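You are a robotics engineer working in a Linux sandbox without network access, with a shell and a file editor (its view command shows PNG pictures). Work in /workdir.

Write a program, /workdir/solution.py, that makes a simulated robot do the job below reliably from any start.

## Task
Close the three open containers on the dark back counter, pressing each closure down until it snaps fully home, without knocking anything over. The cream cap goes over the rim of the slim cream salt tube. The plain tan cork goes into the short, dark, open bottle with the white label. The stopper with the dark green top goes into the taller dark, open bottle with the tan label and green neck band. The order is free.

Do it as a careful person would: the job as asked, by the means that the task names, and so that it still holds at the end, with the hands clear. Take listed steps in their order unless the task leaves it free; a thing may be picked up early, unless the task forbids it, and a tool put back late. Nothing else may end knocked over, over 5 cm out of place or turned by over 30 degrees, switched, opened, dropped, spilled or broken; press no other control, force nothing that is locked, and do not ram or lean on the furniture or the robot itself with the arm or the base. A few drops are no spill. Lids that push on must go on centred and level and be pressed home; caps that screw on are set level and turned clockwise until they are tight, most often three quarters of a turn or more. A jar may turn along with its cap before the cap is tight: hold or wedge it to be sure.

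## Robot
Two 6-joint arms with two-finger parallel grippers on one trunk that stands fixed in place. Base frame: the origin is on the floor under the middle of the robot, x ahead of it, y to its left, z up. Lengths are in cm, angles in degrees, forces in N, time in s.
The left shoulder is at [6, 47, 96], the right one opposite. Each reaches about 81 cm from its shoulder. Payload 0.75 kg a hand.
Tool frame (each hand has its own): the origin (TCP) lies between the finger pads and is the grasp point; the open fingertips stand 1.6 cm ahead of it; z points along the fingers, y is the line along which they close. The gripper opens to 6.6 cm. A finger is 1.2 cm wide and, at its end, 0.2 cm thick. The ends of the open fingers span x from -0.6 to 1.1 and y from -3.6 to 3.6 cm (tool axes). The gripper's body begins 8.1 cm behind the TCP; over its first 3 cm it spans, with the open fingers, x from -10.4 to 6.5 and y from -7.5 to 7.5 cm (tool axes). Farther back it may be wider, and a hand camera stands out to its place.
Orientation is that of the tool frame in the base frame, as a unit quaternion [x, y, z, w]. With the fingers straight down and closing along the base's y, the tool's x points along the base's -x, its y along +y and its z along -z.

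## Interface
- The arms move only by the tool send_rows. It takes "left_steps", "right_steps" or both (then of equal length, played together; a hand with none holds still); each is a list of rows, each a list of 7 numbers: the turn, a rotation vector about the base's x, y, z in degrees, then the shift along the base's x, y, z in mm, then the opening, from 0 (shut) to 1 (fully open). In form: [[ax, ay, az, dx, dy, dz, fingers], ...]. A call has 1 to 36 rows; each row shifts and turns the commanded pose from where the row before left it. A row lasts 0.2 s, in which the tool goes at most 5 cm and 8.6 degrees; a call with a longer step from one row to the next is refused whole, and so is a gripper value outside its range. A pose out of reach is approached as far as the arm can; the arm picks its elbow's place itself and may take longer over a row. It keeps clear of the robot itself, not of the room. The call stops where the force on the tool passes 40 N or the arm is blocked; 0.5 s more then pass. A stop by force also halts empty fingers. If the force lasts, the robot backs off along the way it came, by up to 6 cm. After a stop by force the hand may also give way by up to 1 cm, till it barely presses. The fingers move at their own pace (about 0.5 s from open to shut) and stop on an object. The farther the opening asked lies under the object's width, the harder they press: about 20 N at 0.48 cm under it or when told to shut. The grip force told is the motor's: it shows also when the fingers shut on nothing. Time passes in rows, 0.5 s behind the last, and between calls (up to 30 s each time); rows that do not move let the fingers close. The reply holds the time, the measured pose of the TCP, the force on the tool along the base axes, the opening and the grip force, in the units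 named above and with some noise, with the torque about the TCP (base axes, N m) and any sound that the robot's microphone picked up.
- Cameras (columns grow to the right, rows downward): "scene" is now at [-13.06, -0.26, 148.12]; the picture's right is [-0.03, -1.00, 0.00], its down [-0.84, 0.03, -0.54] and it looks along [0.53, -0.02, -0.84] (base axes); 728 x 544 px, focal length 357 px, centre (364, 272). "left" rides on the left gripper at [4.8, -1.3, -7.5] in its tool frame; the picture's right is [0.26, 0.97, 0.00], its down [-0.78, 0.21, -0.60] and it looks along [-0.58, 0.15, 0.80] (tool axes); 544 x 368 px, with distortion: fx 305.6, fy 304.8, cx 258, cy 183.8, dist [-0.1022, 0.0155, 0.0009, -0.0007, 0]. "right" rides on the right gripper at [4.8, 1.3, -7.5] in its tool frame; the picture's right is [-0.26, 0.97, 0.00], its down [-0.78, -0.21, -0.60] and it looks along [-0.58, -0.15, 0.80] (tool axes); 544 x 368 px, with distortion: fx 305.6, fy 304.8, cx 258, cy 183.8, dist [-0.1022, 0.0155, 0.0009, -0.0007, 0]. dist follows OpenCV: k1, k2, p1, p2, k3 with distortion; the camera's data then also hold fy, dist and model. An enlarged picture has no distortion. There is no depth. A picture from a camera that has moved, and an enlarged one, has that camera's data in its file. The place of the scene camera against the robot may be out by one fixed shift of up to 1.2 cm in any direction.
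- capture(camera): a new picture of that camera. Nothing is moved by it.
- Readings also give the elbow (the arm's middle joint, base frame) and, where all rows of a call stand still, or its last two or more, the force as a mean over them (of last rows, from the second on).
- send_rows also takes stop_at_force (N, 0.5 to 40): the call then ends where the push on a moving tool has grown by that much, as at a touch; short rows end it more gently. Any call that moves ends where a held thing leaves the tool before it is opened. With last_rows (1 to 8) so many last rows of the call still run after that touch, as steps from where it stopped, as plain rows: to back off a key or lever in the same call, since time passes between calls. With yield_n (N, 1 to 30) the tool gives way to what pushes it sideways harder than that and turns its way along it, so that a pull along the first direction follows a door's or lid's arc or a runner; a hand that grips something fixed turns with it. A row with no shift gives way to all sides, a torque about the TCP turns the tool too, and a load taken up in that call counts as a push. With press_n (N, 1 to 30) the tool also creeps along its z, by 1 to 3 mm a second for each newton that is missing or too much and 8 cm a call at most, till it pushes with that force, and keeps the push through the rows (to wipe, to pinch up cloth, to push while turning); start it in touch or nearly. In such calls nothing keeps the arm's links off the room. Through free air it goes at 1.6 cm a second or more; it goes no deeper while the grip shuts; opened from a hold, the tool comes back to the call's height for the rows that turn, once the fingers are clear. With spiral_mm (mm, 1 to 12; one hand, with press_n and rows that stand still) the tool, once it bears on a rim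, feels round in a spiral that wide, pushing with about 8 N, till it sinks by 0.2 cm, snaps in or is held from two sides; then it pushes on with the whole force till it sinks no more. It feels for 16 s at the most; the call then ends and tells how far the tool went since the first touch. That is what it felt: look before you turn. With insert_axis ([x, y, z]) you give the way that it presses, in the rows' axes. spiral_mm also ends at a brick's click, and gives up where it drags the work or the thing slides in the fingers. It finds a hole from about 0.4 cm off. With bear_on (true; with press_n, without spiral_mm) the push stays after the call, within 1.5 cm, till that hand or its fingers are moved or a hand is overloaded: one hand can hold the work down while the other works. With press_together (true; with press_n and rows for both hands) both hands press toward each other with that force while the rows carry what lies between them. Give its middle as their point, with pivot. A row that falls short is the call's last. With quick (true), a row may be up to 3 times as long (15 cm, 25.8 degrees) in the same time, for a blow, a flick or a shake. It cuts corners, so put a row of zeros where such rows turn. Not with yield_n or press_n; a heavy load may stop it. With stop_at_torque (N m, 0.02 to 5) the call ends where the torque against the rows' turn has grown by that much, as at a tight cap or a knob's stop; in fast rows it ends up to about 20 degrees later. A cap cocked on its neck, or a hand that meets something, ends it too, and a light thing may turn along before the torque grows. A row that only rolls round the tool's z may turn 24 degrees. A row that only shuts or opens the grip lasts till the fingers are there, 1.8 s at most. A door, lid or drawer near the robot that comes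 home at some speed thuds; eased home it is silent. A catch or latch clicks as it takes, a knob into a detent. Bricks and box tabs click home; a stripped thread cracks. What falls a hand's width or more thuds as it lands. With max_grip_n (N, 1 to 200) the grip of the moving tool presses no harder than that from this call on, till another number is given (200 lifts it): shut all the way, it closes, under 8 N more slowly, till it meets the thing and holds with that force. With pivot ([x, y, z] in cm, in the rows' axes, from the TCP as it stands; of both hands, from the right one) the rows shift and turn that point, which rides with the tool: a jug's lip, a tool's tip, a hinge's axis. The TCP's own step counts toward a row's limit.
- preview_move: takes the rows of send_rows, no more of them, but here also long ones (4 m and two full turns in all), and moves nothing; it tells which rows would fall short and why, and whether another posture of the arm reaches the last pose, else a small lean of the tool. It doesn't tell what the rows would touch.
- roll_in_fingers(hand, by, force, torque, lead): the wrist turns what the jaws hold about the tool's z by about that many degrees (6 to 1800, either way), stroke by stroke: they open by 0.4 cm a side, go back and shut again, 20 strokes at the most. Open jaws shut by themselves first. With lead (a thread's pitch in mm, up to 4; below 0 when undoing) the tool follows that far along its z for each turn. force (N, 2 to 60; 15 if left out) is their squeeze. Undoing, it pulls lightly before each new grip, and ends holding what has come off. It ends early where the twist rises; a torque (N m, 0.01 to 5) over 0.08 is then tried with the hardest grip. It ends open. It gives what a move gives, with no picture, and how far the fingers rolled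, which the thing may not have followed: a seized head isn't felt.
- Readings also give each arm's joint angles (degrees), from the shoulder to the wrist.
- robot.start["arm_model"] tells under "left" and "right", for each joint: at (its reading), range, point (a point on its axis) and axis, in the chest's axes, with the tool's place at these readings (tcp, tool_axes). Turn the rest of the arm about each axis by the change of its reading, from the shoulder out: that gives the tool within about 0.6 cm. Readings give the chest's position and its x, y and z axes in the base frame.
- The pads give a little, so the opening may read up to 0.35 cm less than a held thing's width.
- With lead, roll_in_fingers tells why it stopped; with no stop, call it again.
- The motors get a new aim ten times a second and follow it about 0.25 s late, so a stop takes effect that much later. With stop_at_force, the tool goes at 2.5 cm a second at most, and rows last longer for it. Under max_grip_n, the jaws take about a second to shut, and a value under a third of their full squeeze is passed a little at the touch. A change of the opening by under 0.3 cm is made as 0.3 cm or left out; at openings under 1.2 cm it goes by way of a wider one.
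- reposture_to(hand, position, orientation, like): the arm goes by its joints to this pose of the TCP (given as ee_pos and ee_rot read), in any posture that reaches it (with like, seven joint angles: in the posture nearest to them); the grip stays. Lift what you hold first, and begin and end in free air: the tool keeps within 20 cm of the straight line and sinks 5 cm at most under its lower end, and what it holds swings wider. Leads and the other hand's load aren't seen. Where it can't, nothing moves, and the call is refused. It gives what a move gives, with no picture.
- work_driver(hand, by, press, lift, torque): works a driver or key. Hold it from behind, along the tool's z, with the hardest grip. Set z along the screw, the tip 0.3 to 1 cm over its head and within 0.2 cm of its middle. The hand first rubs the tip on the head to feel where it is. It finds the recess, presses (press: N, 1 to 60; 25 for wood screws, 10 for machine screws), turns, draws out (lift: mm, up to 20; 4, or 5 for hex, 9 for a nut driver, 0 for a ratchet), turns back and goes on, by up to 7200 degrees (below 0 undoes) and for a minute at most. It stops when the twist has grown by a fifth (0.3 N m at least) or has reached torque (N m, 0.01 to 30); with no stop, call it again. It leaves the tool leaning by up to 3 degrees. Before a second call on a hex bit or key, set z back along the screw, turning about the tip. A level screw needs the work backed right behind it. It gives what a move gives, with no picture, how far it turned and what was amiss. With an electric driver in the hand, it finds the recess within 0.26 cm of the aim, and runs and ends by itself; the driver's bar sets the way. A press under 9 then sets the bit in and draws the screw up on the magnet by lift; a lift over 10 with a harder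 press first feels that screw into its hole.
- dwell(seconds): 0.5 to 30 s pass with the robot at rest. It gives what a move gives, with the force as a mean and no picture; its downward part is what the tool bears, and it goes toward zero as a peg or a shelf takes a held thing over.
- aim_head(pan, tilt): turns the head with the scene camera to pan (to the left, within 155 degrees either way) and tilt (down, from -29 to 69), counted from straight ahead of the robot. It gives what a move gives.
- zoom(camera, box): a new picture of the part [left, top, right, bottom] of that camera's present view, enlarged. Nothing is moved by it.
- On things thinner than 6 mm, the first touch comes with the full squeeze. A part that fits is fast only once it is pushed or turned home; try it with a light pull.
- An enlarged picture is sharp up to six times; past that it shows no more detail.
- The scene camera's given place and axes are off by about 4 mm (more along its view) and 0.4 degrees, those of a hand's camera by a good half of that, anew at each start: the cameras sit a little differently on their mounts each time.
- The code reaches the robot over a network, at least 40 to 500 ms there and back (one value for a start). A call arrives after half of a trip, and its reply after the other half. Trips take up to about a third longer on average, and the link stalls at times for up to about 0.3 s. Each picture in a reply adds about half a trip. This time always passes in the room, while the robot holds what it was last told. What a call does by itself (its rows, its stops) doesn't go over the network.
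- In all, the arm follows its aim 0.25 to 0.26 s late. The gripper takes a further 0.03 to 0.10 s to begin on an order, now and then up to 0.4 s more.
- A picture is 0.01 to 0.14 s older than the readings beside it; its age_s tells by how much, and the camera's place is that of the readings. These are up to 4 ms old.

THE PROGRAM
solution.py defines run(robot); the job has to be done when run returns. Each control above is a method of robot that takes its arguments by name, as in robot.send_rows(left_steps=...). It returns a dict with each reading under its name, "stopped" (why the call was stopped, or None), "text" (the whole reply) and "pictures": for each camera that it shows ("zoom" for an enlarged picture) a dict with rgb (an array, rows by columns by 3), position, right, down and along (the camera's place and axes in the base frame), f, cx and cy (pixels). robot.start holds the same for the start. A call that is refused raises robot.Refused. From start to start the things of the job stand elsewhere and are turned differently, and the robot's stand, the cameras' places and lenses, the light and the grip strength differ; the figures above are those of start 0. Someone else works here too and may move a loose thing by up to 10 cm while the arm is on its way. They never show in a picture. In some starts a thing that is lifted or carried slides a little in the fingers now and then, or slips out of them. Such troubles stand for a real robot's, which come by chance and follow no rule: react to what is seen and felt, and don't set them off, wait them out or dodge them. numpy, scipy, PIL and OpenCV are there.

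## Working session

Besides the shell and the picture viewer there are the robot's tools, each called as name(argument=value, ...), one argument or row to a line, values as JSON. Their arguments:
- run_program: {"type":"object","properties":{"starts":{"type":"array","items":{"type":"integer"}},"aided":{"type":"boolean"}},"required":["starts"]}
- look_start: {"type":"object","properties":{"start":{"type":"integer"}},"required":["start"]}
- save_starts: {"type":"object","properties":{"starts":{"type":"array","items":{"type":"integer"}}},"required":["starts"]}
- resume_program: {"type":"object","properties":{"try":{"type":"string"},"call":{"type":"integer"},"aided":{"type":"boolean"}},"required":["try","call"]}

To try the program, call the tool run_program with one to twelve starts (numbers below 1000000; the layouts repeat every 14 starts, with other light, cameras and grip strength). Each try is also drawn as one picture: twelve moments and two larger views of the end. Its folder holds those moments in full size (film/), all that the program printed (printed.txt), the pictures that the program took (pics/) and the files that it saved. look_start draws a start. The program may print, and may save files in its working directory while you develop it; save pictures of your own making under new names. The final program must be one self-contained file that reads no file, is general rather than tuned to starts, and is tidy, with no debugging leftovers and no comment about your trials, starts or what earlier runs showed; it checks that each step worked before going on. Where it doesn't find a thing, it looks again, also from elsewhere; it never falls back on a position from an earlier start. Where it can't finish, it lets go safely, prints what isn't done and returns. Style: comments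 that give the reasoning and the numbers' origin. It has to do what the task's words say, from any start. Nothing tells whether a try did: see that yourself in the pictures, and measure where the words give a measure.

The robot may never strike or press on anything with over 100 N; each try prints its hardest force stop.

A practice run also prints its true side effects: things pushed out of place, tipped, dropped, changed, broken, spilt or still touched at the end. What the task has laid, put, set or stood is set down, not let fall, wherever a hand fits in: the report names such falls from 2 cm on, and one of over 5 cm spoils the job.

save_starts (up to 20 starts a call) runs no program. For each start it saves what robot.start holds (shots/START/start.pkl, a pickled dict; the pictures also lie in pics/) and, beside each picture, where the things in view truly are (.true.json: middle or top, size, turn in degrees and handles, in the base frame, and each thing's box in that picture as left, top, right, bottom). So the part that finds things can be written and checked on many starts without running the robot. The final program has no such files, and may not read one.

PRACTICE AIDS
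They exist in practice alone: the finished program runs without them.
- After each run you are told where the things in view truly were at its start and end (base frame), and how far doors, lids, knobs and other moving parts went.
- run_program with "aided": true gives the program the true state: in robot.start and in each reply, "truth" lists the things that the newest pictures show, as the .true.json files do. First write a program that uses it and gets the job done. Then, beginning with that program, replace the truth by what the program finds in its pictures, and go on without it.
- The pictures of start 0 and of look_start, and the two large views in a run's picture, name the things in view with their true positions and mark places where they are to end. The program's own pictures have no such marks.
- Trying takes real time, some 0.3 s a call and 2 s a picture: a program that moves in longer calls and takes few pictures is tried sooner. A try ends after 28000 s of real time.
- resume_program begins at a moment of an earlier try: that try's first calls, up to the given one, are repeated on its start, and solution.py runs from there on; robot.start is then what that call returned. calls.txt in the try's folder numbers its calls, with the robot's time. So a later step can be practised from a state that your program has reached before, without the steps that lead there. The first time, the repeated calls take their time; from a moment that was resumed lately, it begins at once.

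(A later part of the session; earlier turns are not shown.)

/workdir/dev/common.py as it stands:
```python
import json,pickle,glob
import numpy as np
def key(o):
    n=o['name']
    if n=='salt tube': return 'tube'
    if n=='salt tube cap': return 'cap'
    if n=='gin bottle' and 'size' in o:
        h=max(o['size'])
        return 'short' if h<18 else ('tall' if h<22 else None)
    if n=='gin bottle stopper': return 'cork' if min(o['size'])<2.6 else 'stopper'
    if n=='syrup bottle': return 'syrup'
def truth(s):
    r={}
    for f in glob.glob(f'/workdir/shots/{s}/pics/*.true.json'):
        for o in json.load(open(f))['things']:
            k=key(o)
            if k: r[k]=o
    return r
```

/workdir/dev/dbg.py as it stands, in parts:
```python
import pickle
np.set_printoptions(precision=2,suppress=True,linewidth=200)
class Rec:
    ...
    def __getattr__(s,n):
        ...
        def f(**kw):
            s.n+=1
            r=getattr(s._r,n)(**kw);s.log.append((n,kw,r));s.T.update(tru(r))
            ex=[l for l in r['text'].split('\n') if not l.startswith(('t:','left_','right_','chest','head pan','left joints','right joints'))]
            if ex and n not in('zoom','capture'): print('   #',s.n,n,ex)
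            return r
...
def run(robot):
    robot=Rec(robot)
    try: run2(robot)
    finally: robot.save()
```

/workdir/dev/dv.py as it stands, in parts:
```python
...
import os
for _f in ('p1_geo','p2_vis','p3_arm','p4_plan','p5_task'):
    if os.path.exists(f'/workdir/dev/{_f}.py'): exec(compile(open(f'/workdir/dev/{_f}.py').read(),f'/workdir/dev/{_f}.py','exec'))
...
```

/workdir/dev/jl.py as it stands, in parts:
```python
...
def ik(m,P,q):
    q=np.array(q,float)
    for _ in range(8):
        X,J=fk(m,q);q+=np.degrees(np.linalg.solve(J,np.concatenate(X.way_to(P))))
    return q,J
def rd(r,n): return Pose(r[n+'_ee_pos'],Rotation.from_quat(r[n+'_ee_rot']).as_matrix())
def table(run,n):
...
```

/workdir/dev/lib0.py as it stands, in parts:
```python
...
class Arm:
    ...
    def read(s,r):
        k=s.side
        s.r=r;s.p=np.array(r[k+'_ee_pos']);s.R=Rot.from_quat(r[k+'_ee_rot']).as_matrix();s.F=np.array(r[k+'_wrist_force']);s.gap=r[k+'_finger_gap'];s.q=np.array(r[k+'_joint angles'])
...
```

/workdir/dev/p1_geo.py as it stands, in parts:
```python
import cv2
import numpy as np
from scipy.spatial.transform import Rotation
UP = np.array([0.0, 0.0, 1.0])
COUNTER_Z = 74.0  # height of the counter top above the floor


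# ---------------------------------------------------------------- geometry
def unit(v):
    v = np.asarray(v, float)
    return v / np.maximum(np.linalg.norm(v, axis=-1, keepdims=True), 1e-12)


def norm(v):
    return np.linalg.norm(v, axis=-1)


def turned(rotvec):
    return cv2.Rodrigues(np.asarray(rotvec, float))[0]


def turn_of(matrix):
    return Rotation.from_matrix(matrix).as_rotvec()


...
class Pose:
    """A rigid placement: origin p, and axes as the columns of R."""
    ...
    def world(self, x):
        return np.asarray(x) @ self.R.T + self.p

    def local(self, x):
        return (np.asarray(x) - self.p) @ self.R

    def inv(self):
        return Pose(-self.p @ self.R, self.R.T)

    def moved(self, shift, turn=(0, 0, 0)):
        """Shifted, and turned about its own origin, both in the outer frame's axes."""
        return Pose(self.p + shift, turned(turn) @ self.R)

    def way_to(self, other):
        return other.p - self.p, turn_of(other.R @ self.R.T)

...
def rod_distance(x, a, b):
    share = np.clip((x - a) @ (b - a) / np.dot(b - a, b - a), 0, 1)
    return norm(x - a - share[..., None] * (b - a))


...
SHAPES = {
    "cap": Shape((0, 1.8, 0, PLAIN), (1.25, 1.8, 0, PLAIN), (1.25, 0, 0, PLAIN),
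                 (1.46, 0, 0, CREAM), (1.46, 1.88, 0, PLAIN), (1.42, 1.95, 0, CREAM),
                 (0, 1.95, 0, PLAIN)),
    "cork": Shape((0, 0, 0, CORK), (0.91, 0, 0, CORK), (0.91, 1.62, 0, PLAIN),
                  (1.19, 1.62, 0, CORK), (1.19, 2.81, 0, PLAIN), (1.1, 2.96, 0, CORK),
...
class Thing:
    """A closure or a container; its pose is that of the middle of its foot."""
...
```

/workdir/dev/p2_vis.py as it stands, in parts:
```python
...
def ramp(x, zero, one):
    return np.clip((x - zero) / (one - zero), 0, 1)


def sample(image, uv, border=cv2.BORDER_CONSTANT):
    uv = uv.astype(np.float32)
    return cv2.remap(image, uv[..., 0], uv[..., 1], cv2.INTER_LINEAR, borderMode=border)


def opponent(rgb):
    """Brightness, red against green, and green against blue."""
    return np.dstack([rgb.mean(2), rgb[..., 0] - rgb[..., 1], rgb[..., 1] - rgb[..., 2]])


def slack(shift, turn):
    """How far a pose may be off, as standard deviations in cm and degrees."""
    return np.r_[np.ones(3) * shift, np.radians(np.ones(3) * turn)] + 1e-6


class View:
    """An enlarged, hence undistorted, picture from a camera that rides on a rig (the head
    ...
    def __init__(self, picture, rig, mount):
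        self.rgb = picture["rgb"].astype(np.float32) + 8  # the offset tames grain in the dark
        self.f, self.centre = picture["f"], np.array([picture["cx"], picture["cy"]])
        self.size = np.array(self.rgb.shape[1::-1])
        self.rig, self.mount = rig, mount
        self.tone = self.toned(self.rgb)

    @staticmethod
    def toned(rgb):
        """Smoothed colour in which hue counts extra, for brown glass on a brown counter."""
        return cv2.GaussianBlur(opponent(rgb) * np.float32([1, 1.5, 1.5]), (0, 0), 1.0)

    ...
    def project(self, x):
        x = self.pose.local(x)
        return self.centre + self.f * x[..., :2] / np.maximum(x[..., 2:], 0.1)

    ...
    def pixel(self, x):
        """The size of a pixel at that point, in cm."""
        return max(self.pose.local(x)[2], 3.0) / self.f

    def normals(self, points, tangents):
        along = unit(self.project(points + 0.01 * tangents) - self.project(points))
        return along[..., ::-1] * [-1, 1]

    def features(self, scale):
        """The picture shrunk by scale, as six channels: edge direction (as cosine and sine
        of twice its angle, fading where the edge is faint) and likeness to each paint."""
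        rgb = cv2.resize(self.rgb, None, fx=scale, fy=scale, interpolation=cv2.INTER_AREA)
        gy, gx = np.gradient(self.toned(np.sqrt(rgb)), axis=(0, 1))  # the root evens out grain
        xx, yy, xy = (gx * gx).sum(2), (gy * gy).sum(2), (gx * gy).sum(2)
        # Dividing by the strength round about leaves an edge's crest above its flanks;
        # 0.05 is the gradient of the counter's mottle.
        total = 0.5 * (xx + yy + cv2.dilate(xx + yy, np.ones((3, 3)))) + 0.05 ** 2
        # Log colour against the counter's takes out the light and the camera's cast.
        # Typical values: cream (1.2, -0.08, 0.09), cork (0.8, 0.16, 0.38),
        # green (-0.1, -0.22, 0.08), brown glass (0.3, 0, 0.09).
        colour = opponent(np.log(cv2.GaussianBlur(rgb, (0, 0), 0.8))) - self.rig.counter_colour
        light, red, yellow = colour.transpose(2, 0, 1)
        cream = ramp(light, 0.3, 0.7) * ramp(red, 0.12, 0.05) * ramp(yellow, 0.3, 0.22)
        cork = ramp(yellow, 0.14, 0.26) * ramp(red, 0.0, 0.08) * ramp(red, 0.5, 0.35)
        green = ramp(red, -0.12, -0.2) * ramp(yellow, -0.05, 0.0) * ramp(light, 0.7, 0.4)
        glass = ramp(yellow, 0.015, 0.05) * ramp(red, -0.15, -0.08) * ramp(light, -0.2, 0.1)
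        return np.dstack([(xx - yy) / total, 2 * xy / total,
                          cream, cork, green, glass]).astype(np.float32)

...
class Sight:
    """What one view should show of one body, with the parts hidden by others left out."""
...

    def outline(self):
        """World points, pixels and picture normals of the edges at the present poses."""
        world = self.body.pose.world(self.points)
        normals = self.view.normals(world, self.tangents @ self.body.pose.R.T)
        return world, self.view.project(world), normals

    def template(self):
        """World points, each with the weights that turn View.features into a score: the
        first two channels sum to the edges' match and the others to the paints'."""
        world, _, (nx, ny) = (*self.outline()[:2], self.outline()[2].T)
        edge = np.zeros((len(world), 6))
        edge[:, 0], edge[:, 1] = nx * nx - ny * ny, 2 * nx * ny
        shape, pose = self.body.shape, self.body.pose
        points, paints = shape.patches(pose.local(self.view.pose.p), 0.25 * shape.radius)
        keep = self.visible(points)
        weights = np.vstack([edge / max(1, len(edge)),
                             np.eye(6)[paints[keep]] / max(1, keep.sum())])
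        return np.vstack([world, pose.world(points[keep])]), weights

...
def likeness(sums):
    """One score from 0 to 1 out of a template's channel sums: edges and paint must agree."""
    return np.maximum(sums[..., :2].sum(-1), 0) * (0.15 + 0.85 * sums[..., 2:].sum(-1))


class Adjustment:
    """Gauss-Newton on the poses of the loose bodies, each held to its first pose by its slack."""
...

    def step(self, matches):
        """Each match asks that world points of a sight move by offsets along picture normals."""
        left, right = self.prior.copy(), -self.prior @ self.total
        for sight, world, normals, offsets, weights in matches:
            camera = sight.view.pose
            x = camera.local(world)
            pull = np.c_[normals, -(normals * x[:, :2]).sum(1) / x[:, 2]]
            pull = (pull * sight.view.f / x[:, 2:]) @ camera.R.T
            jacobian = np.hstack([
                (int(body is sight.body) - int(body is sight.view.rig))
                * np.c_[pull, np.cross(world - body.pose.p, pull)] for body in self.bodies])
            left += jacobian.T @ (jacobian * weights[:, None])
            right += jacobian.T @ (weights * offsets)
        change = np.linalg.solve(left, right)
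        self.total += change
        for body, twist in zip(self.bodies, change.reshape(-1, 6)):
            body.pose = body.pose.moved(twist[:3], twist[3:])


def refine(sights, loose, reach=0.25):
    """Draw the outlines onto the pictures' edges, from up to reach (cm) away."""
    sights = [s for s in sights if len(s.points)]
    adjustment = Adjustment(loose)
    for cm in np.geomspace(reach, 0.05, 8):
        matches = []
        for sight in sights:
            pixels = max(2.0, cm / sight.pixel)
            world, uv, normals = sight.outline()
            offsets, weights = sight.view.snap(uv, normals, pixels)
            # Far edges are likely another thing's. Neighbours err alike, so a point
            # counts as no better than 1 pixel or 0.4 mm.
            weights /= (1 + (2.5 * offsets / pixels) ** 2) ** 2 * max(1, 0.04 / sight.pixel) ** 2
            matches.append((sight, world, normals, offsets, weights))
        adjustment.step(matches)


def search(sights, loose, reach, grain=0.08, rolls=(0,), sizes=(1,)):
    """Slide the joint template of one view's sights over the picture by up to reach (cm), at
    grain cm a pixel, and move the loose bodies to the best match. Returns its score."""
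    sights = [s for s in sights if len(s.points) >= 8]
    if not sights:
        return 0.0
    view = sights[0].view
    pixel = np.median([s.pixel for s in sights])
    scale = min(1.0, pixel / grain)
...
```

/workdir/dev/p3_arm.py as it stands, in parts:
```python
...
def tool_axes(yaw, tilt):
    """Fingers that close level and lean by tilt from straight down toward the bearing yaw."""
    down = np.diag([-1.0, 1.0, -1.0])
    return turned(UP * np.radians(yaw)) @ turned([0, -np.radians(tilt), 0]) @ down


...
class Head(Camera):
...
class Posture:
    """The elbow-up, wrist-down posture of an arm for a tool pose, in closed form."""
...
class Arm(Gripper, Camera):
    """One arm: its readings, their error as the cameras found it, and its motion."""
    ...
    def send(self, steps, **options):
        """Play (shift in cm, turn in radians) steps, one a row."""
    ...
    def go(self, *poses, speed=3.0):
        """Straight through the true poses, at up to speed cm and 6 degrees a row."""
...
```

View /workdir/dev/m.png

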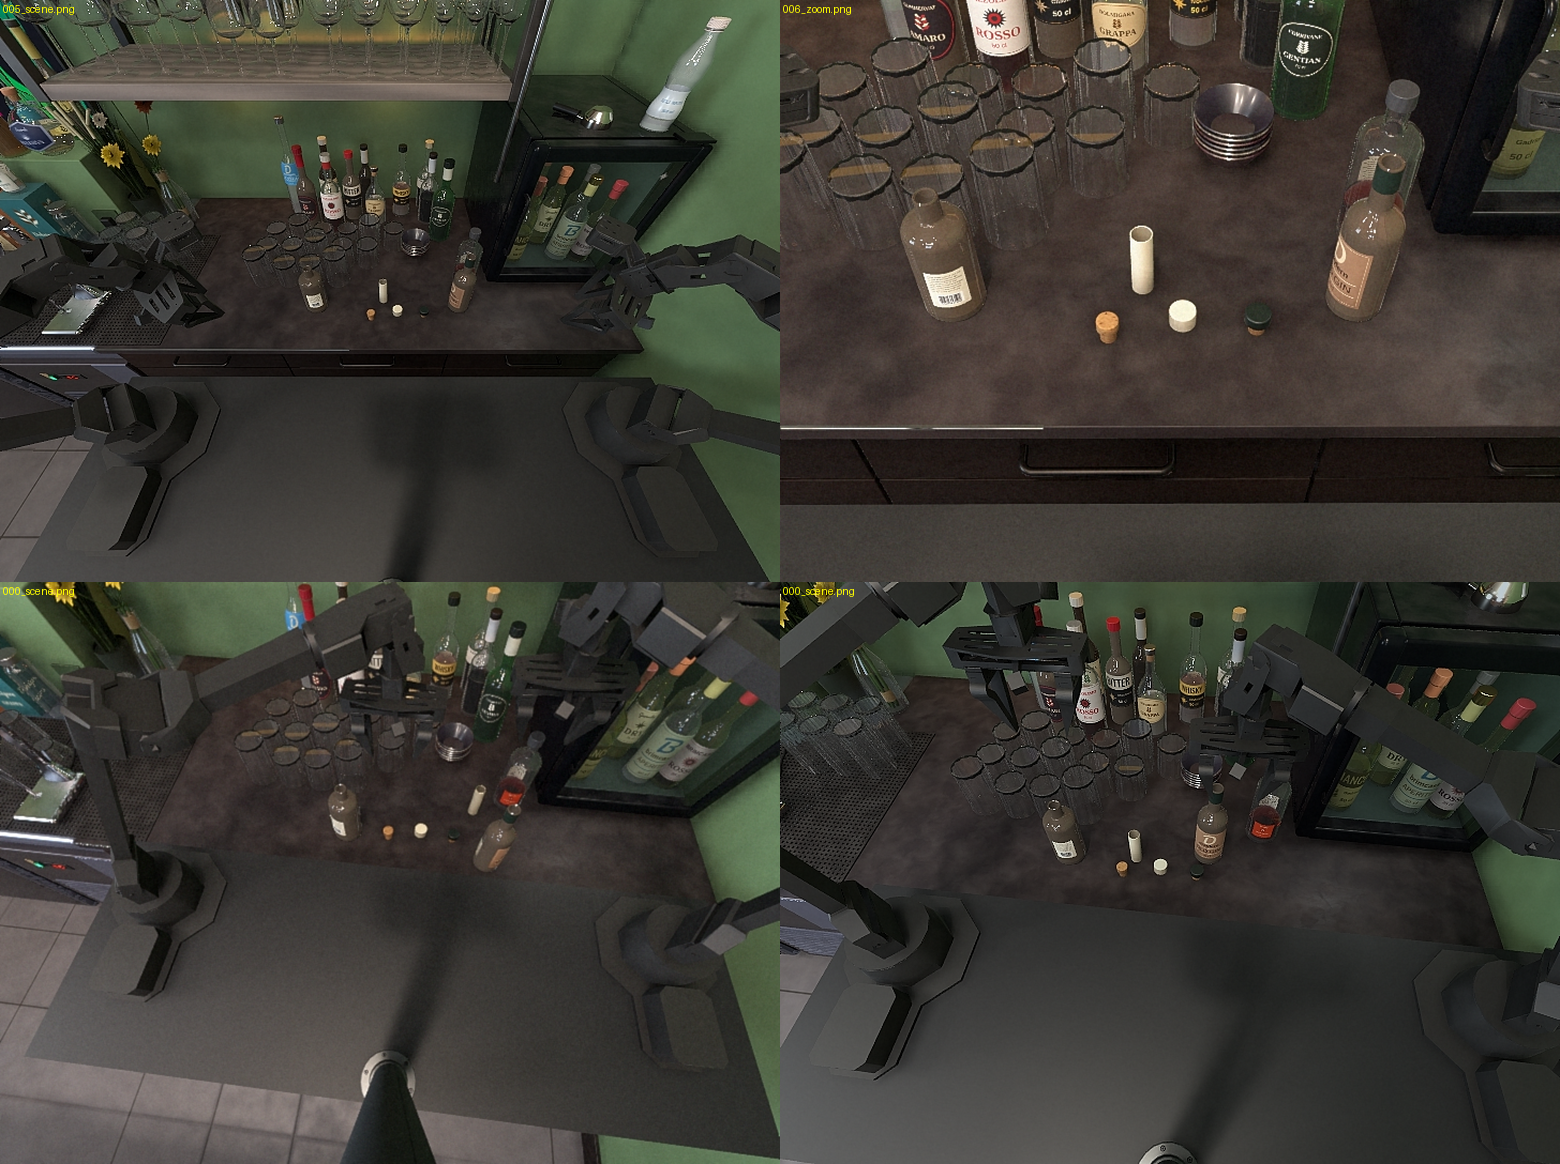

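```bash
cd /workdir/dev && cat > q3.py <<'E'
from jl import *
for run,n,a,b in(('007_start0','left',50,76),('007_start0','right',118,142),('007_start0','right',212,223),('009_start0','left',147,174)):
    st,log=pickle.load(open(f'/workdir/runs/{run}/log.pkl','rb'));m=st['arm_model'][n];A=[];B=[]
    for i,q,qc,tau,r in table(run,n):
        if a<=i<=b:
            X=rd(r,n);_,J=ik(m,X,q);F=np.array(r.get(n+'_mean force',r[n+'_wrist_force']));M=np.array(r[n+'_wrist_torque'])
            t=-J.T@np.r_[F/100,np.cross(-19.97*X.z,F)/100+2.3*M];A.append(qc-q);B.append(t)
            if n=='left' and run[2]=='7': print(i,(qc-q)[[1,2,4]],t[[1,2,4]],F,J[2,[1,2,4]])
    A=np.array(A);B=np.array(B);print(run,n,[(np.polyfit(A[:,j],B[:,j],1).round(2),np.corrcoef(A[:,j],B[:,j])[0,1].round(2)) for j in(1,2,4)])
E
python3 q3.py
```

```text
50 [ 0.53 -0.08 -0.28] [1.59 0.79 0.65] [-1.5  2.   1.3] [-46.47 -33.59  -5.35]
51 [ 0.93 -0.12 -0.24] [ 1.    1.37 -0.84] [ 3.7 -2.1  6.3] [-46.46 -33.58  -5.35]
52 [ 1.08 -0.12 -0.39] [2.39 1.92 0.31] [ 0.8 -0.3  5.4] [-46.41 -33.48  -5.27]
53 [ 1.05 -0.13 -0.32] [ 1.93  1.23 -0.46] [0.5 0.4 5.9] [-46.42 -33.35  -5.19]
54 [ 1.33 -0.14 -0.31] [ 3.16  0.22 -0.73] [-6.3  4.5  6.2] [-46.42 -33.35  -5.19]
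55 [ 1.59 -0.19 -0.14] [ 3.79  1.28 -0.79] [-3.9  2.8  9.1] [-46.45 -33.38  -5.23]
56 [ 1.82 -0.17 -0.15] [ 4.14  1.55 -0.98] [-4.   1.8 10.6] [-46.46 -33.38  -5.23]
57 [ 1.91 -0.01 -0.14] [5.58 1.42 0.63] [-10.2   5.7   7.1] [-46.53 -33.38  -5.23]
58 [ 2.07 -0.08  0.12] [ 4.75  1.35 -0.94] [-6.1  3.8 10.8] [-46.58 -33.39  -5.26]
59 [ 1.5   0.01 -0.02] [4.19 2.29 0.  ] [-2.   1.4  9.1] [-46.55 -32.96  -4.97]
60 [ 2.32 -0.08  0.22] [5.85 2.15 0.25] [-7.7  3.6 10.1] [-46.59 -32.99  -5.02]
61 [2.42 0.05 0.09] [ 6.48  2.53 -0.54] [-6.5  3.7 13.9] [-46.6  -32.93  -4.97]
62 [ 2.64 -0.12  0.51] [7.02 3.09 0.49] [-7.   4.1 12.5] [-46.66 -32.97  -5.04]
63 [ 1.63  0.11 -0.07] [4.59 3.03 0.85] [-1.   0.9  8.4] [-46.51 -32.22  -4.5 ]
64 [ 2.84  0.08 -0.07] [9.49 2.97 0.74] [-14.4   7.6  14.8] [-46.5  -32.16  -4.46]
65 [ 3.08  0.07 -0.05] [ 9.08  3.09 -0.72] [-10.6   6.   18.8] [-46.5  -32.16  -4.46]
66 [ 3.31  0.11 -0.06] [ 9.13  5.17 -1.19] [-2.   0.6 23.8] [-46.51 -32.16  -4.46]
67 [ 3.5   0.18 -0.19] [11.56  3.8   0.67] [-15.8   9.9  19. ] [-46.51 -32.13  -4.42]
68 [ 3.75  0.18 -0.19] [10.46  4.74 -0.88] [-7.1  4.7 23.8] [-46.51 -32.13  -4.42]
69 [ 3.99  0.2  -0.2 ] [12.09  5.5  -1.  ] [-8.5  4.8 27.5] [-46.51 -32.13  -4.42]
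70 [ 4.23  0.19 -0.18] [12.15  4.97 -1.12] [-10.4   6.4  27. ] [-46.51 -32.13  -4.42]
71 [ 4.48  0.17 -0.13] [14.06  5.07 -0.65] [-15.4   9.9  28.2] [-46.52 -32.14  -4.44]
72 [ 4.68  0.27 -0.28] [15.48  5.27  0.47] [-20.2  11.8  27. ] [-46.52 -32.11  -4.4 ]
75 [ 2.73  0.16 -0.23] [ 8.89  4.3  -0.32] [-5.3  4.2 19.4] [-46.51 -32.12  -4.41]
76 [ 1.03 -0.02 -0.32] [3.77 2.6  0.06] [ 0.79 -0.09  8.96] [-46.24 -31.06  -3.74]
007_start0 left [(array([ 3.33, -1.16]), np.float64(0.98)), (array([10.24,  2.64]), np.float64(0.89)), (array([ 0.32, -0.2 ]), np.float64(0.09))]
007_start0 right [(array([ 2.97, -0.03]), np.float64(0.95)), (array([8.41, 5.45]), np.float64(0.89)), (array([ 0.15, -0.09]), np.float64(0.04))]
007_start0 right [(array([-0.  ,  9.03]), np.float64(-0.15)), (array([0.  , 5.83]), np.float64(0.1)), (array([-0.  , -0.24]), np.float64(-0.16))]
009_start0 left [(array([ 2.33, -0.04]), np.float64(0.96)), (array([-1.84, -0.1 ]), np.float64(-0.17)), (array([-0.85, -0.44]), np.float64(-0.2))]
```

```bash
cd /workdir && cat > dev/e8.py <<'E'
def run2(robot):
    head=Head(robot);L=Arm(robot,'left');R=Arm(robot,'right')
    th={k:Thing(k,Pose([*o['centre'][:2],74])) for k,o in robot.T.items()}
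    O=np.zeros(3);Z=(O,O);rng=np.random.default_rng(0)
    for A in(L,R): A.go(Pose([22,28*A.side,106],tool_axes(-50*A.side,10)))
    for A,b,yaw in((L,'short',-25),(R,'tube',40)):
        b=th[b];P=Pose(b.top+UP*7,tool_axes(yaw,15))
        A.go(P.moved(UP*5),P)
        def js(dq):
            t=Posture(A.shoulder,A.command).jacobian@np.radians(dq);return (t[:3],t[3:])
        def land(X):
            d=X.world([.3,0,3.4])-A.shoulder;return np.array([norm(d),np.arctan2(d[1],d[0])*50])
        S=np.eye(6)[1];B1=np.array([.35,0,0,0,.8,0]);B2=np.array([.35,0,0,.8,.8,0]);B3=np.array([.5,0,0,1.2,-1.2,0])
        V={'plain':lambda c,a:[c+S*a],
           'V0':lambda c,a:[c-S*.8,S*(.8+a)],
           'V0b':lambda c,a:[c-S*1.2,S*0,S*.6,S*(.6+a)],
           'V1':lambda c,a:[c-S*.8-B1,S*0,B1,S*0,S*(.8+a)],
           'V2':lambda c,a:[c-S*.8-B2,S*0,B2,S*0,S*(.8+a)],
           'V3':lambda c,a:[c-S*.8-B3,S*0,B3,S*0,S*(.8+a)],
           'V4':lambda c,a:[c-S*.8-B1,1.8*B1,-1.4*B1,B1,-.6*B1,.2*B1,S*(.8+a)]}
        for k,f in V.items():
            A.go(P.moved(UP*4),P);E=[];H=[]
            for i in range(13):
                c=np.array([rng.uniform(-.1,.1),0,0,0,rng.uniform(-.2,.2),0])
                A.send([js(d) for d in f(c,.25*(i%2))]+[Z]);E.append(land(A.read)-land(A.command));H.append(A.read.p[2])
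            E=np.array(E)*10;print(b.name,k,'std',E[2:].std(0),'dstd',np.diff(E[2:],axis=0).std(0),'first',E[0]-E[2:].mean(0),'dz',np.round(np.diff(H)*10,1))
        A.go(P.moved(UP*7),Pose([22,28*A.side,106],tool_axes(-50*A.side,10)))
E
cat dev/p1_geo.py dev/p2_vis.py dev/p3_arm.py dev/dbg.py dev/e8.py > solution.py
```

```text
(no output)
```

run_program(
  starts=[0],
  aided=true,
)

```text
start 0: the program ran to its end; ended at 363 s after 202 calls; force stops 0; side effects: none; picture: runs/011_start0/film.png
truly, at the start (base frame, cm): salt tube middle [47.9, 2.4, 78.4], turned 42.0 degrees; gin bottle middle [46.2, 23.2, 82.1], turned 103.0 degrees; gin bottle middle [45.9, -21.1, 84.5], turned -171.0 degrees; gin bottle stopper middle [41.0, 6.0, 75.5], turned -90.0 degrees; syrup bottle cap middle [56.0, -24.0, 94.6], turned -98.0 degrees; salt tube cap middle [43.0, -2.0, 75.0], turned -90.0 degrees; gin bottle stopper middle [42.0, -10.0, 75.5], turned -90.0 degrees; tall ribbed glass middle [57.0, 17.6, 80.2], turned -46.0 degrees; ribbed glass middle [57.0, 26.0, 78.4], turned -57.0 degrees; syrup bottle middle [56.0, -24.0, 84.6], turned -98.0 degrees
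truly, at the end (base frame, cm): salt tube middle [47.9, 2.4, 78.4], turned 42.0 degrees; gin bottle middle [46.2, 23.2, 82.1], turned 103.0 degrees; gin bottle middle [45.9, -21.1, 84.5], turned -171.0 degrees; salt tube cap middle [43.0, -2.0, 75.0], turned -90.0 degrees; gin bottle stopper middle [41.0, 6.0, 75.5], turned -90.0 degrees; gin bottle stopper middle [42.0, -10.0, 75.5], turned -90.0 degrees; tall ribbed glass middle [57.0, 17.6, 80.2], turned -46.0 degrees; syrup bottle cap middle [56.0, -24.0, 94.6], turned -98.0 degrees; ribbed glass middle [65.5, 8.1, 78.4], turned 9.0 degrees; syrup bottle middle [56.0, -24.0, 84.6], turned -98.0 degrees; snack dish middle [70.0, -8.6, 79.6], turned -90.0 degrees; ribbed glass middle [65.5, 16.4, 78.4], turned -2.0 degrees; snack dish middle [70.0, -8.6, 78.8], turned -90.0 degrees; snack dish middle [70.0, -8.6, 78.1], turned -90.0 degrees; snack dish middle [70.0, -8.6, 77.3], turned -90.0 degrees; snack dish middle [70.0, -8.6, 76.5], turned -90.0 degrees
truly, parts that move: wine cooler door turns from 0 (shut) to 88 (open) degrees: 0 at the start, 0 to 0 on the way, 0 at the end
-0.24] dz [-0.5 -0.6 -1.4 -0.2 -0.6  0.1 -0.2 -0.1 -1.   0.1  0.  -1.6]
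short V4 std [0.46 0.38] dstd [0.51 0.54] first [ 1.01 -0.43] dz [ 1.   0.  -0.2 -0.1 -0.1 -0.4 -0.4  0.4 -0.9 -0.3 -1.9  0.1]
   # 103 send_rows ['right hand out of reach, approached as far as the arm can: row 14 (row 14: the arm is stretched; short by 2.3 cm and 1.0 degrees)']
   # 104 send_rows ['right hand out of reach, approached as far as the arm can: row 1 (row 1: the arm is stretched; short by 1.8 cm and 0.0 degrees)']
tube plain std [0.7  0.27] dstd [0.29 0.3 ] first [ 1.46 -0.05] dz [-2.7  2.3  2.2  0.  -1.8 -8.1 -1.4  0.1  6.2  0.   0.  -1.8]
   # 118 send_rows ['right hand out of reach, approached as far as the arm can: row 1 (row 1: the arm is stretched; short by 1.0 cm and 0.0 degrees)']
tube V0 std [0.3  0.64] dstd [0.38 0.46] first [ 1.18 -0.22] dz [-19.8  17.2 -15.2  -0.3  -2.8   5.1   7.7  -6.8  -2.4  -2.6  -6.   -2.6]
   # 132 send_rows ['right hand out of reach, approached as far as the arm can: row 1 (row 1: the arm is stretched; short by 1.6 cm and 0.0 degrees)']
tube V0b std [1.13 0.78] dstd [0.8  0.55] first [1.77 0.25] dz [ -6.9   3.3   3.6  -5.7 -11.9   5.1   7.2 -11.   -6.2   3.5   1.4  -2.4]
   # 146 send_rows ['right hand out of reach, approached as far as the arm can: row 1 (row 1: the arm is stretched; short by 1.1 cm and 0.0 degrees)']
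tube V1 std [0.68 0.42] dstd [0.84 0.62] first [ 1.04 -0.29] dz [  9.5  -6.7  -5.3  15.6   1.4 -22.9  -0.6   6.1  -1.4 -11.3   5.8  -4.7]
   # 160 send_rows ['right hand out of reach, approached as far as the arm can: row 1 (row 1: the arm is stretched; short by 1.0 cm and 0.0 degrees)']
tube V2 std [0.73 0.15] dstd [0.77 0.26] first [ 0.79 -0.05] dz [ 13.4   4.8  -1.  -14.   -4.5 -10.1  -3.1  12.5   5.   -7.    1.7 -16.1]
   # 174 send_rows ['right hand out of reach, approached as far as the arm can: row 1 (row 1: the arm is stretched; short by 2.0 cm and 1.0 degrees)']
tube V3 std [0.68 0.36] dstd [0.45 0.6 ] first [1.59 0.29] dz [ 3.  -3.2 -3.7 10.5 -5.7 -3.3  4.2 -5.3 -6.5  3.5 -0.6  0.9]
   # 188 send_rows ['right hand out of reach, approached as far as the arm can: row 1 (row 1: the arm is stretched; short by 1.0 cm and 0.0 degrees)']
tube V4 std [0.51 0.27] dstd [0.61 0.45] first [0.78 0.23] dz [ -3.5   7.   13.8 -23.7  -2.    4.3  -8.3   7.6  11.7 -11.9   3.6 -10.1]
   # 202 send_rows ['right hand out of reach, approached as far as the arm can: row 1 (row 1: the arm is stretched; short by 1.9 cm and 0.0 degrees)']
```

```bash
cd /workdir && head -8 runs/011_start0/printed.txt; cd dev; python3 - <<'E'
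from jl import *
st,log=pickle.load(open('/workdir/runs/011_start0/log.pkl','rb'))
for i in list(range(102,112))+[118,119,120,121]:
    r=log[i][2];X=rd(r,'right');print(i+1,r['right_joint angles'],X.p,Posture(np.array([6,-47,96]),X).reach.round(2))
E
```

```text
short plain std [0.86 0.45] dstd [0.53 0.4 ] first [-0.13  0.32] dz [-2.5 -0.5 -2.   0.  -0.7 -1.4 -0.2 -3.  -0.7 -0.1 -1.6 -0.3]
short V0 std [0.23 0.66] dstd [0.33 0.76] first [0.36 0.37] dz [-0.6  0.  -0.1  0.1 -0.5  0.   0.1  0.  -0.5 -0.3 -0.1  0.2]
short V0b std [0.19 0.53] dstd [0.3  0.51] first [ 1.11 -0.29] dz [ 0.4 -1.2  0.1  0.2 -0.1 -0.1 -2.9  0.2 -0.2 -0.1 -2.2 -0.4]
short V1 std [0.52 0.5 ] dstd [0.77 0.54] first [-0.05  0.06] dz [ 0.  -0.1  0.  -0.1 -0.1 -0.1 -0.1  0.  -0.8 -0.5 -1.8 -3. ]
short V2 std [0.46 0.54] dstd [0.53 0.77] first [ 0.69 -1.29] dz [-0.1  0.   0.1  0.  -0.1  0.3  0.   0.  -1.   0.  -0.5 -2. ]
short V3 std [0.56 0.5 ] dstd [0.8  0.65] first [ 1.7  -0.24] dz [-0.5 -0.6 -1.4 -0.2 -0.6  0.1 -0.2 -0.1 -1.   0.1  0.  -1.6]
short V4 std [0.46 0.38] dstd [0.51 0.54] first [ 1.01 -0.43] dz [ 1.   0.  -0.2 -0.1 -0.1 -0.4 -0.4  0.4 -0.9 -0.3 -1.9  0.1]
   # 103 send_rows ['right hand out of reach, approached as far as the arm can: row 14 (row 14: the arm is stretched; short by 2.3 cm and 1.0 degrees)']
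103 [50.0, 58.8, 0.0, 15.4, -1.4, 91.7, 8.7] [46.53  0.56 95.29] 60.55
104 [50.0, 59.2, 0.0, 14.1, -1.4, 92.6, 8.7] [46.52  0.51 95.53] 60.55
105 [50.0, 59.7, 0.0, 17.5, -1.4, 91.0, 8.9] [46.39  0.38 93.14] 60.5
106 [50.0, 58.4, 0.0, 20.6, -1.4, 89.2, 9.2] [46.36  0.35 92.87] 60.37
107 [50.0, 57.5, 0.0, 21.8, -1.4, 88.6, 9.2] [46.34  0.31 93.1 ] 60.33
108 [50.0, 57.5, 0.0, 21.4, -1.4, 89.0, 9.2] [46.33  0.31 93.32] 60.36
109 [50.0, 57.5, 0.0, 21.4, -1.4, 89.0, 9.2] [46.33  0.31 93.32] 60.36
110 [50.0, 57.4, 0.0, 22.0, -1.4, 88.5, 9.2] [46.31  0.33 93.14] 60.31
111 [50.1, 57.2, 0.0, 23.8, -1.4, 87.4, 9.3] [46.21  0.32 92.33] 60.25
112 [50.1, 57.2, 0.0, 24.1, -1.7, 87.4, 9.3] [46.26  0.2  92.19] 60.22
119 [50.2, 60.0, 0.0, 13.6, -1.6, 94.0, 9.1] [46.11  0.35 94.8 ] 60.57
120 [50.2, 58.2, 0.0, 20.9, -1.6, 90.1, 9.1] [46.01  0.18 92.82] 60.37
121 [50.2, 58.4, 0.0, 17.2, -1.6, 92.2, 9.1] [46.05  0.23 94.54] 60.51
122 [50.2, 58.0, 0.0, 21.0, -1.6, 90.1, 9.1] [46.01  0.14 93.02] 60.37
```

```bash
cd /workdir/dev
cat > build.py <<'E'
import sys
final=len(sys.argv)>1
parts=[open(f'/workdir/dev/{f}.py').read().strip('\n') for f in ('p1_geo','p2_vis','p3_arm','p4_scene','p5_plan','p6_task')]
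src='\n\n\n'.join(parts)+'\n'
if final: src=''.join(l for l in src.splitlines(True) if not l.rstrip().endswith('#D'))
else: src+='\nrun2=run\n'+open('/workdir/dev/dbg.py').read()
open('/workdir/solution.py','w').write(src);compile(src,'s','exec');print(len(src.splitlines()),'lines')
E
sed -i "s/'p4_plan','p5_task'/'p4_scene','p5_plan','p6_task'/" dv.py
python3 - <<'E'
s=open('p2_vis.py').read()
s=s[:s.index('def search(')]
s=s.replace('''        self.tone = self.toned(self.rgb)

''','''        self.tone = self.toned(self.rgb)
        self.features = functools.cache(self.make_features)

''').replace("def features(self, scale):","def make_features(self, scale):")
s=s.replace('''        world, _, (nx, ny) = (*self.outline()[:2], self.outline()[2].T)
''','''        world, _, normals = self.outline()
        nx, ny = normals.T
''')
s=s.replace('''    def outline(self):''','''    def scale(self, grain):
        """The factor, in coarse steps, that shrinks the view to about grain cm a pixel."""
        return min(1.0, 2 ** (round(3 * np.log2(self.pixel / grain)) / 3))

    def outline(self):''')
s+='''class Match:
    """The best place for the joint template of one view's sights, when it is slid over the
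    picture by up to reach (cm) at grain cm a pixel, rolled (degrees) and resized."""

    def __init__(self, sights, reach, grain, rolls=(0,), sizes=(1,)):
        self.sights = [s for s in sights if len(s.points) >= 8]
        self.score, self.goals = 0.0, []
        if not self.sights:
            return
        typical = sorted(self.sights, key=lambda s: s.pixel)[len(self.sights) // 2]
        self.scale = scale = typical.scale(grain)
        span = int(reach / typical.pixel * scale) + 1
        world, weights = map(np.vstack, zip(*[s.template() for s in self.sights]))
        uv, weights = typical.view.project(world), np.float32(weights / len(self.sights))
        features = typical.view.features(scale)
        last = np.array(features.shape[1::-1]) - 1
        features = np.pad(features, ((span, span), (span, span), (0, 0)))
        middle, width = uv.mean(0), 2 * span + 1
        shifts = lattice(*[np.arange(-span, span + 1)] * 2)[..., ::-1]
        nearness = 1 - 0.15 * (norm(shifts) / span) ** 2  # a tie goes to the nearer match
        for roll, size in itertools.product(rolls, sizes):
            warp = size * about_up(roll)[:2, :2]
            spots = np.rint(((uv - middle) @ warp + middle + 0.5) * scale - 0.5).astype(int)
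            sums = np.zeros((width, width, 6), np.float32)
            for (u, v), weight in zip(np.clip(spots, 0, last), weights):
                sums += features[v:v + width, u:u + width] * weight
            score = likeness(sums) * nearness
            if score.max() > self.score:
                self.score = score.max()
                shift = middle + shifts.reshape(-1, 2)[score.argmax()] / scale
                self.goals = [(s.outline()[1] - middle) @ warp + shift for s in self.sights]

    def demands(self):
        for sight, goal in zip(self.sights, self.goals):
            world, now, _ = sight.outline()
            weight = np.full(len(world), 4 * self.scale ** 2 / len(world))  # half a grain
            for axis in np.eye(2):
                yield sight, world, np.tile(axis, (len(world), 1)), (goal - now) @ axis, weight


def follow(matches, loose):
    """Move the loose bodies so that they show where the matches found them."""
    adjustment = Adjustment(loose)
    for _ in range(3):
        adjustment.step([demand for match in matches for demand in match.demands()])


def scan(sight, reach, grain):
    """Slide the thing over the counter by up to reach (cm) each way, in true perspective.
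    Yields the score and the shift of the three best places."""
    steps = np.arange(-reach, reach, grain)
    shifts = lattice(steps, steps, [0]).reshape(-1, 3)
    world, weights = sight.template()
    scale = sight.scale(grain)
    uv = (sight.view.project(world[:, None] + shifts) + 0.5) * scale - 0.5
    score = likeness(np.einsum("psc,pc->sc", sample(sight.view.features(scale), uv), weights))
    for _ in range(3):
        best = shifts[score.argmax()]
        yield score.max(), best
        score[norm(shifts - best) < 2] = 0
'''
s=s.replace('''    def step(self, matches):
        """Each match asks''','''    def step(self, demands):
        """Each demand asks''').replace("offsets, weights in matches:","offsets, weights in demands:").replace("        matches = []\n","        demands = []\n").replace("matches.append((sight","demands.append((sight").replace("adjustment.step(matches)","adjustment.step(demands)")
open('p2_vis.py','w').write(s)
s=open('p1_geo.py').read()
s=s.replace("import cv2\n","import functools\nimport itertools\n\nimport cv2\n")
s=s.replace('''def turn_of(''','''def about_up(degrees):
    return turned(UP * np.radians(degrees))


def turn_of(''').replace('''def turned(''','''def lattice(*axes):
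    return np.stack(np.meshgrid(*axes, indexing="ij"), -1).astype(float)


def turned(''')
open('p1_geo.py','w').write(s)
E
cat > p3_arm.py <<'E'
# ------------------------------------------------------------------- robot

class Setback(Exception):
    """A step did not work, so the job has to be looked at afresh."""


def camera_pose(picture):
    axes = np.c_[picture["right"], picture["down"], picture["along"]]
    return Pose(picture["position"], Rotation.from_matrix(axes).as_matrix())


def tool_axes(yaw, tilt):
    """Fingers that close level and lean by tilt from straight down toward the bearing yaw."""
    return about_up(yaw) @ turned([0, -np.radians(tilt), 0]) @ np.diag([-1.0, 1.0, -1.0])


class Camera:
    """What the head and the hands share: a camera at self.mount on a rig at self.pose."""

    def __init__(self, robot, name):
        self.robot, self.name = robot, name
        self.lens = robot.start["pictures"][name]
        self.counter_colour = None

    def look(self, point, radius):
        """An enlarged view that holds a ball of that radius (cm) about the point."""
        x = (self.pose @ self.mount).local(point)
        flat = x[:2] / max(x[2], 1.0)
        k1, k2 = self.lens.get("dist", (0, 0))[:2]
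        r2 = min(flat @ flat, 1.5)
        size = np.array(self.lens["rgb"].shape[1::-1], float)
        centre = flat * (1 + k1 * r2 + k2 * r2 * r2) * self.lens["f"]
        centre += self.lens["cx"], self.lens["cy"]
        share = 2 * radius * self.lens["f"] / max(x[2], 1.0) / size[1]
        half = size / 2 * np.clip(share, 1 / 6, 1)  # no more detail past six times
        centre = np.clip(centre, half, size - half)
        reply = self.robot.zoom(camera=self.name, box=np.r_[centre - half, centre + half].tolist())
        return View(reply["pictures"]["zoom"], self, self.mount)

    def overview(self):
        """A view of the whole work area. Most of its middle is bare, so the median colour
        there is the counter's."""
        view = self.look(MIDDLE + 4 * UP, 38)
        uv = view.project(MIDDLE + lattice(range(-8, 8), range(-15, 15), [0])[:, :, 0])
        self.counter_colour = np.median(
            sample(opponent(np.log(view.rgb)), uv, cv2.BORDER_REPLICATE), (0, 1))
        return view


class Head(Camera):
    def __init__(self, robot):
        super().__init__(robot, "scene")
        self.mount = Pose([0, 0, 0])
        robot.aim_head(pan=0, tilt=50)  # at the middle of the work area
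        self.pose = camera_pose(robot.capture(camera=self.name)["pictures"][self.name])


class Posture:
    """The elbow-up, wrist-down posture of an arm for a tool pose, in closed form."""

    UPPER, FORE, HAND = 30.59, 30.0, 19.97  # link lengths, from the joints in arm_model

    def __init__(self, shoulder, tool):
        wrist = tool.p - self.HAND * tool.z
        span = wrist - shoulder
        reach = norm(span)
        side = unit(np.cross(UP, span))
        cosine = (self.UPPER ** 2 + reach ** 2 - self.FORE ** 2) / (2 * self.UPPER * reach)
        upper = turned(-side * np.arccos(np.clip(cosine, -1, 1))) @ unit(span)
        elbow = shoulder + self.UPPER * upper
        fore = unit(wrist - elbow)
        hinge = unit(np.cross(fore, tool.z))
        self.tool, self.reach = tool, reach
        # The joints: waist, shoulder, elbow, forearm roll, wrist pitch, wrist spin.
        self.axes = np.array([UP, side, side, fore, hinge, tool.z])
        self.points = np.array([shoulder, shoulder, elbow, wrist, wrist, wrist])

    def levers(self, point):
        """How a point that rides with the hand moves for a radian of each joint."""
        return np.cross(self.axes, point - self.points)

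    def strain(self):
        """0 when at ease, 1 just short of a stretched arm, a straight wrist or a joint's stop."""
        _, _, side, fore, hinge, z = self.axes
        cosines = np.clip([side @ hinge, fore @ z, hinge @ self.tool.R[:, 1]], -1, 1)
        roll, pitch, spin = np.degrees(np.arccos(cosines))
        return max(ramp(self.reach, 52, 59), ramp(roll, 30, 140), ramp(spin, 110, 165),
                   ramp(pitch, 35, 14), ramp(pitch, 105, 122))

    def distance(self, x):
        """From the two long links, taken as rods 9 cm thick."""
        shoulder, elbow, wrist = self.points[1:4]
        return np.minimum(rod_distance(x, shoulder, elbow), rod_distance(x, elbow, wrist)) - 4.5


class Arm(Gripper, Camera):
    """One arm. Its motors read the tool at self.read; the cameras put it at self.pose."""

    OPEN = 6.6
    STILL = (np.zeros(3), np.zeros(3))
    SHOULDER = np.eye(6)[1]
    # How far each joint gives under load (radians per N cm), from its lag against its torque.
    GIVE = np.radians([0, 1 / 320, 1 / 600, 1 / 600, 1 / 600, 0])

    def __init__(self, robot, name):
        Camera.__init__(self, robot, name)
        self.side = 1 if name == "left" else -1
        self.shoulder = np.add(robot.start["arm_model"][name]["point"][1],
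                               robot.start["chest position"])
        self.shift_error, self.wrist_error = np.zeros(3), np.zeros(3)
        self.opening = 1.0
        self.held = self.grip = None  # the thing in the fingers and its pose in the tool frame
        self.take(robot.start)
        self.command = self.read
        self.mount = self.read.inv() @ camera_pose(self.lens)

    def take(self, reply):
        """Take in a reply's readings."""
        self.read = Pose(reply[self.name + "_ee_pos"],
                         Rotation.from_quat(reply[self.name + "_ee_rot"]).as_matrix())
        self.gap = reply[self.name + "_finger_gap"]
        self.force = np.array(reply[self.name + "_wrist_force"])
        self.posture = Posture(self.shoulder, self.read)
        self.pose = self.read.moved(self.shift_error, self.wrist_error @ self.posture.axes[3:])
        self.carry()

    def carry(self):
        if self.held:
            self.held.pose = self.pose @ self.grip

    def learn(self):
        """Keep what a fit found. The turn is put down to the three wrist joints, so that it
        carries over to other postures."""
        self.shift_error, turn = self.read.way_to(self.pose)
        self.wrist_error = np.linalg.solve(self.posture.axes[3:].T, turn)
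        if self.held:
            self.grip = self.pose.inv() @ self.held.pose

    def reading_for(self, pose):
        """What is read when the tool truly has this pose."""
        read = pose
        for _ in range(2):
            axes = Posture(self.shoulder, read).axes[3:]
            read = pose.moved(-self.shift_error, -self.wrist_error @ axes)
        return read

    def distance(self, x):
        return np.minimum(super().distance(x), self.posture.distance(x))

    def send(self, steps):
        """Play (shift in cm, turn in radians) steps, one a row. Tells whether a snap was heard."""
        rows = [np.r_[np.degrees(turn), 10 * shift, self.opening].tolist() for shift, turn in steps]
        reply = self.robot.send_rows(**{self.name + "_steps": rows})
        self.take(reply)
        for step in steps:
            self.command = self.command.moved(*step)
        trouble = reply["stopped"]
        if "short by" in reply["text"] or norm(self.command.p - self.read.p) > 7:
            trouble = trouble or "the arm fell short"
        if trouble:
            self.command = self.read
        if self.held and self.gap < 1.2:  # no closure is that thin anywhere
            trouble, self.held = f"the {self.held.name} slipped out of the fingers", None
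        if trouble:
            raise Setback(trouble)
        return "snap" in reply["text"]

    def set_gap(self, gap):
        self.opening = gap / self.OPEN
        self.send([self.STILL] * 2)

    def go(self, pose, speed=2.0):
        """Straight to a true pose, at up to speed cm and 6 degrees a row."""
        shift, turn = self.command.way_to(self.reading_for(pose))
        count = int(max(norm(shift) / speed, np.degrees(norm(turn)) / 6)) + 1
        steps = [(shift / count, turn / count)] * count + [self.STILL]
        for first in range(0, len(steps), 36):
            self.send(steps[first:first + 36])

    def turn_joints(self, change):
        posture = Posture(self.shoulder, self.command)
        step = change @ posture.levers(self.command.p) / 2, change @ posture.axes / 2
        return self.send([step, step, self.STILL])

    def above(self, pose):
        """The pose from which the shoulder alone brings the tool 2.5 cm down into this one."""
        posture = Posture(self.shoulder, pose)
        lever = posture.levers(pose.p)[1]
        return pose.moved(2.5 * lever / lever[2], 2.5 * posture.axes[1] / lever[2])

    def steering(self, spot, goal):
        """How far a spot of the hand would miss the goal on its arc about the shoulder, and
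        the turns that mend it. They go to the waist and the wrist, whose dead bands of about
        0.3 degrees are the smallest."""
        levers = self.posture.levers(spot)
        landing = np.eye(3)[:, :2] - np.outer(UP, levers[1, :2] / levers[1, 2])
        miss = (goal - spot) @ landing
        use = np.array([1, 0, 0, 0.5, 1, 0])
        turns = use * (miss @ np.linalg.pinv(use[:, None] * levers @ landing))
        return norm(miss), turns / max(1, norm(turns) / np.radians(2))

    def lower(self, point, goal, near, end=0.0):
        """Bring a point of the tool frame down through the goal, passing it within near (cm),
        till it is end cm above it. Tells whether it got there without being held up.

        Straight moves wobble by a millimetre, as each joint sticks and slips. So only the
        shoulder lowers the hand, while friction keeps the other joints as they were aimed.
        """
        idle = waits = 0
        for _ in range(70):
            spot = self.pose.world(point)
            height = spot[2] - goal[2]
            if height < end + 0.08:
                return True
            miss, turns = self.steering(spot, goal)
            drop = np.clip(0.4 * (height - max(end, 0)), 0.2, 0.5)
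            if miss < 0.6 * near or height < 0.06:  # steering in touch would drag things along
                turns = np.zeros(6)
            elif miss > near and height < 0.4 + 2 * miss and waits < 25:
                drop, waits = 0.0, waits + 1
            self.turn_joints(0.9 * turns - self.SHOULDER * drop / self.posture.levers(spot)[1, 2])
            idle = max(0, idle + drop - (spot[2] - self.pose.world(point)[2])) * (height < 0.3)
            dbg(2, 'lower h%.2f miss%.2f idle%.2f' % (height, miss, idle), self.pose.world(point) - goal, self.force)  #D
            if idle > 0.55 or self.force[2] > 20:  # about 4 N of push, or plainly more than friction
                return False
        return False

    def press(self, point, travel):
        """Push a point of the tool frame straight down, 3 N harder at each step, until a
        snap is heard, it has gone travel cm or the force nears the arm's limit. Then ease
        off. Tells whether it snapped."""
        start = self.pose.world(point)
        lead = self.read.way_to(self.command)
        snapped = False
        for _ in range(22):
            spot = self.pose.world(point)
            if snapped or start[2] - spot[2] > travel or norm(self.force) > 35:
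                break
            # A container tilts along with the least sideways drift, so that is steered out.
            drift, turns = self.steering(spot, np.r_[start[:2], spot[2]])
            push = -3 * self.posture.levers(spot)[:, 2] * self.GIVE
            snapped = self.turn_joints(push + turns * (drift > 0.05))
            dbg(2, 'press', self.pose.world(point) - start, self.force, self.gap, snapped)  #D
        drift = (self.pose.world(point) - start) * [1, 1, 0]
        shift, turn = self.command.way_to(self.read.moved(*lead).moved(-drift))
        self.send([(shift / 4, turn / 4)] * 4)
        dbg(2, 'eased', self.pose.world(point) - start, self.force)  #D
        return snapped
E
cat > p4_scene.py <<'E'
# --------------------------------------------------------------- the scene

FOUND = 0.25  # least Match score of a thing that is there; a clear view gives 0.4 to 0.8
SLIDING = slack([1, 1, 0], 0)  # how a thing that stands on the counter can be off


def standing(name):
    return [Pose(UP * COUNTER_Z)]


def fallen(name):
    """The poses of a closure over the origin on its head or, every 30 degrees, on its side."""
    shape = SHAPES[name]
    poses = [Pose(UP * (COUNTER_Z + shape.height), turned([np.pi, 0, 0]))]
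    for yaw in range(0, 360, 30):
        axes = about_up(yaw) @ turned([0, np.pi / 2, 0])
        poses.append(Pose(UP * (COUNTER_Z + shape.radius) - axes[:, 2] * shape.height / 2, axes))
    return poses


class Scene:
    """Where the things are. The head camera sets the frame; the hands are fitted into it."""

    def __init__(self, robot):
        self.head = Head(robot)
        self.arms = [Arm(robot, "left"), Arm(robot, "right")]
        self.things = {}

    def sight(self, view, thing):
        others = [t for t in self.things.values() if t.name != thing.name]
        return Sight(view, thing, others + self.arms)

    def candidates(self, view, name, poses):
        """The likeliest places on the counter for a thing in one of these poses, best first."""
        grain = max(0.22, 0.12 * SHAPES[name].radius)
        found = []
        for tile in lattice((27, 41, 55), range(-35, 36, 14), [0]).reshape(-1, 3):
            for pose in poses:
                sight = Sight(view, Thing(name, pose.moved(tile)))
                if sight.share > 0.5:
                    found += [(score, Thing(name, pose.moved(tile + shift)))
                              for score, shift in scan(sight, 7.2, grain)]
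        ranked = []
        for _, thing in sorted(found, key=lambda f: -f[0])[:12]:
            sight = self.sight(view, thing)
            if sight.share > 0.3 and all(b.distance(thing.middle) > 0.8 for b in sight.blockers):
                ranked.append((Match([sight], grain, grain).score * sight.share ** 0.3, thing))
        ranked.sort(key=lambda f: -f[0])
        dbg(1, 'cands', name, view.rig.name, [('%.2f' % s, t.middle[:2].round(1).tolist()) for s, t in ranked[:3]])  #D
        return [thing for _, thing in ranked]
E
echo "" > p5_plan.py
cat > p6_task.py <<'E'
def run(robot):
    S=Scene(robot)
    for A in S.arms: A.go(Pose([22,28*A.side,106],tool_axes(-50*A.side,10)))
    v=S.head.overview()
    for A in S.arms: A.overview()
    for n in ('tall','short','tube','cork','stopper','cap'):
        t0=time.time();c=S.candidates(v,n,standing(n));S.things[n]=c[0]
        S.head.look(c[0].middle,c[0].shape.height*.55+1.5)
        if len(c)>1: S.head.look(c[1].middle,c[0].shape.height*.55+1.5)
E
python3 - <<'E'
s=open('p1_geo.py').read()
s=s.replace("above the floor\n","above the floor\nMIDDLE = np.array([41.0, 0.0, COUNTER_Z])  # of the part of the counter that the arms reach\n")
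open('p1_geo.py','w').write(s)
s=open('dbg.py').read()
s=s.replace("import pickle","import pickle,time\nLOG=open('dbg.txt','w');ROBOT=None\ndef dbg(level,*a):\n    print(' '*level+'[%d]'%(ROBOT.n if ROBOT else 0),*a,file=LOG,flush=True)\n").replace("    robot=Rec(robot)\n","    global ROBOT\n    ROBOT=robot=Rec(robot)\n").replace("print('   #',s.n,n,ex)","dbg(0,'#',n,ex)")
open('dbg.py','w').write(s)
E
python3 build.py; python3 -c "
import cv2,numpy as np,sys;print(cv2.__version__,sys.version);print(cv2.remap(np.ones((9,9,6),'f'),np.ones((3,3),'f'),np.ones((3,3),'f'),1).shape)"; nproc
```

```text
893 lines
4.12.0 3.13.15 (main, Aug  5 2026, 12:25:43) [GCC 15.3.0]
(3, 3, 6)
2
```

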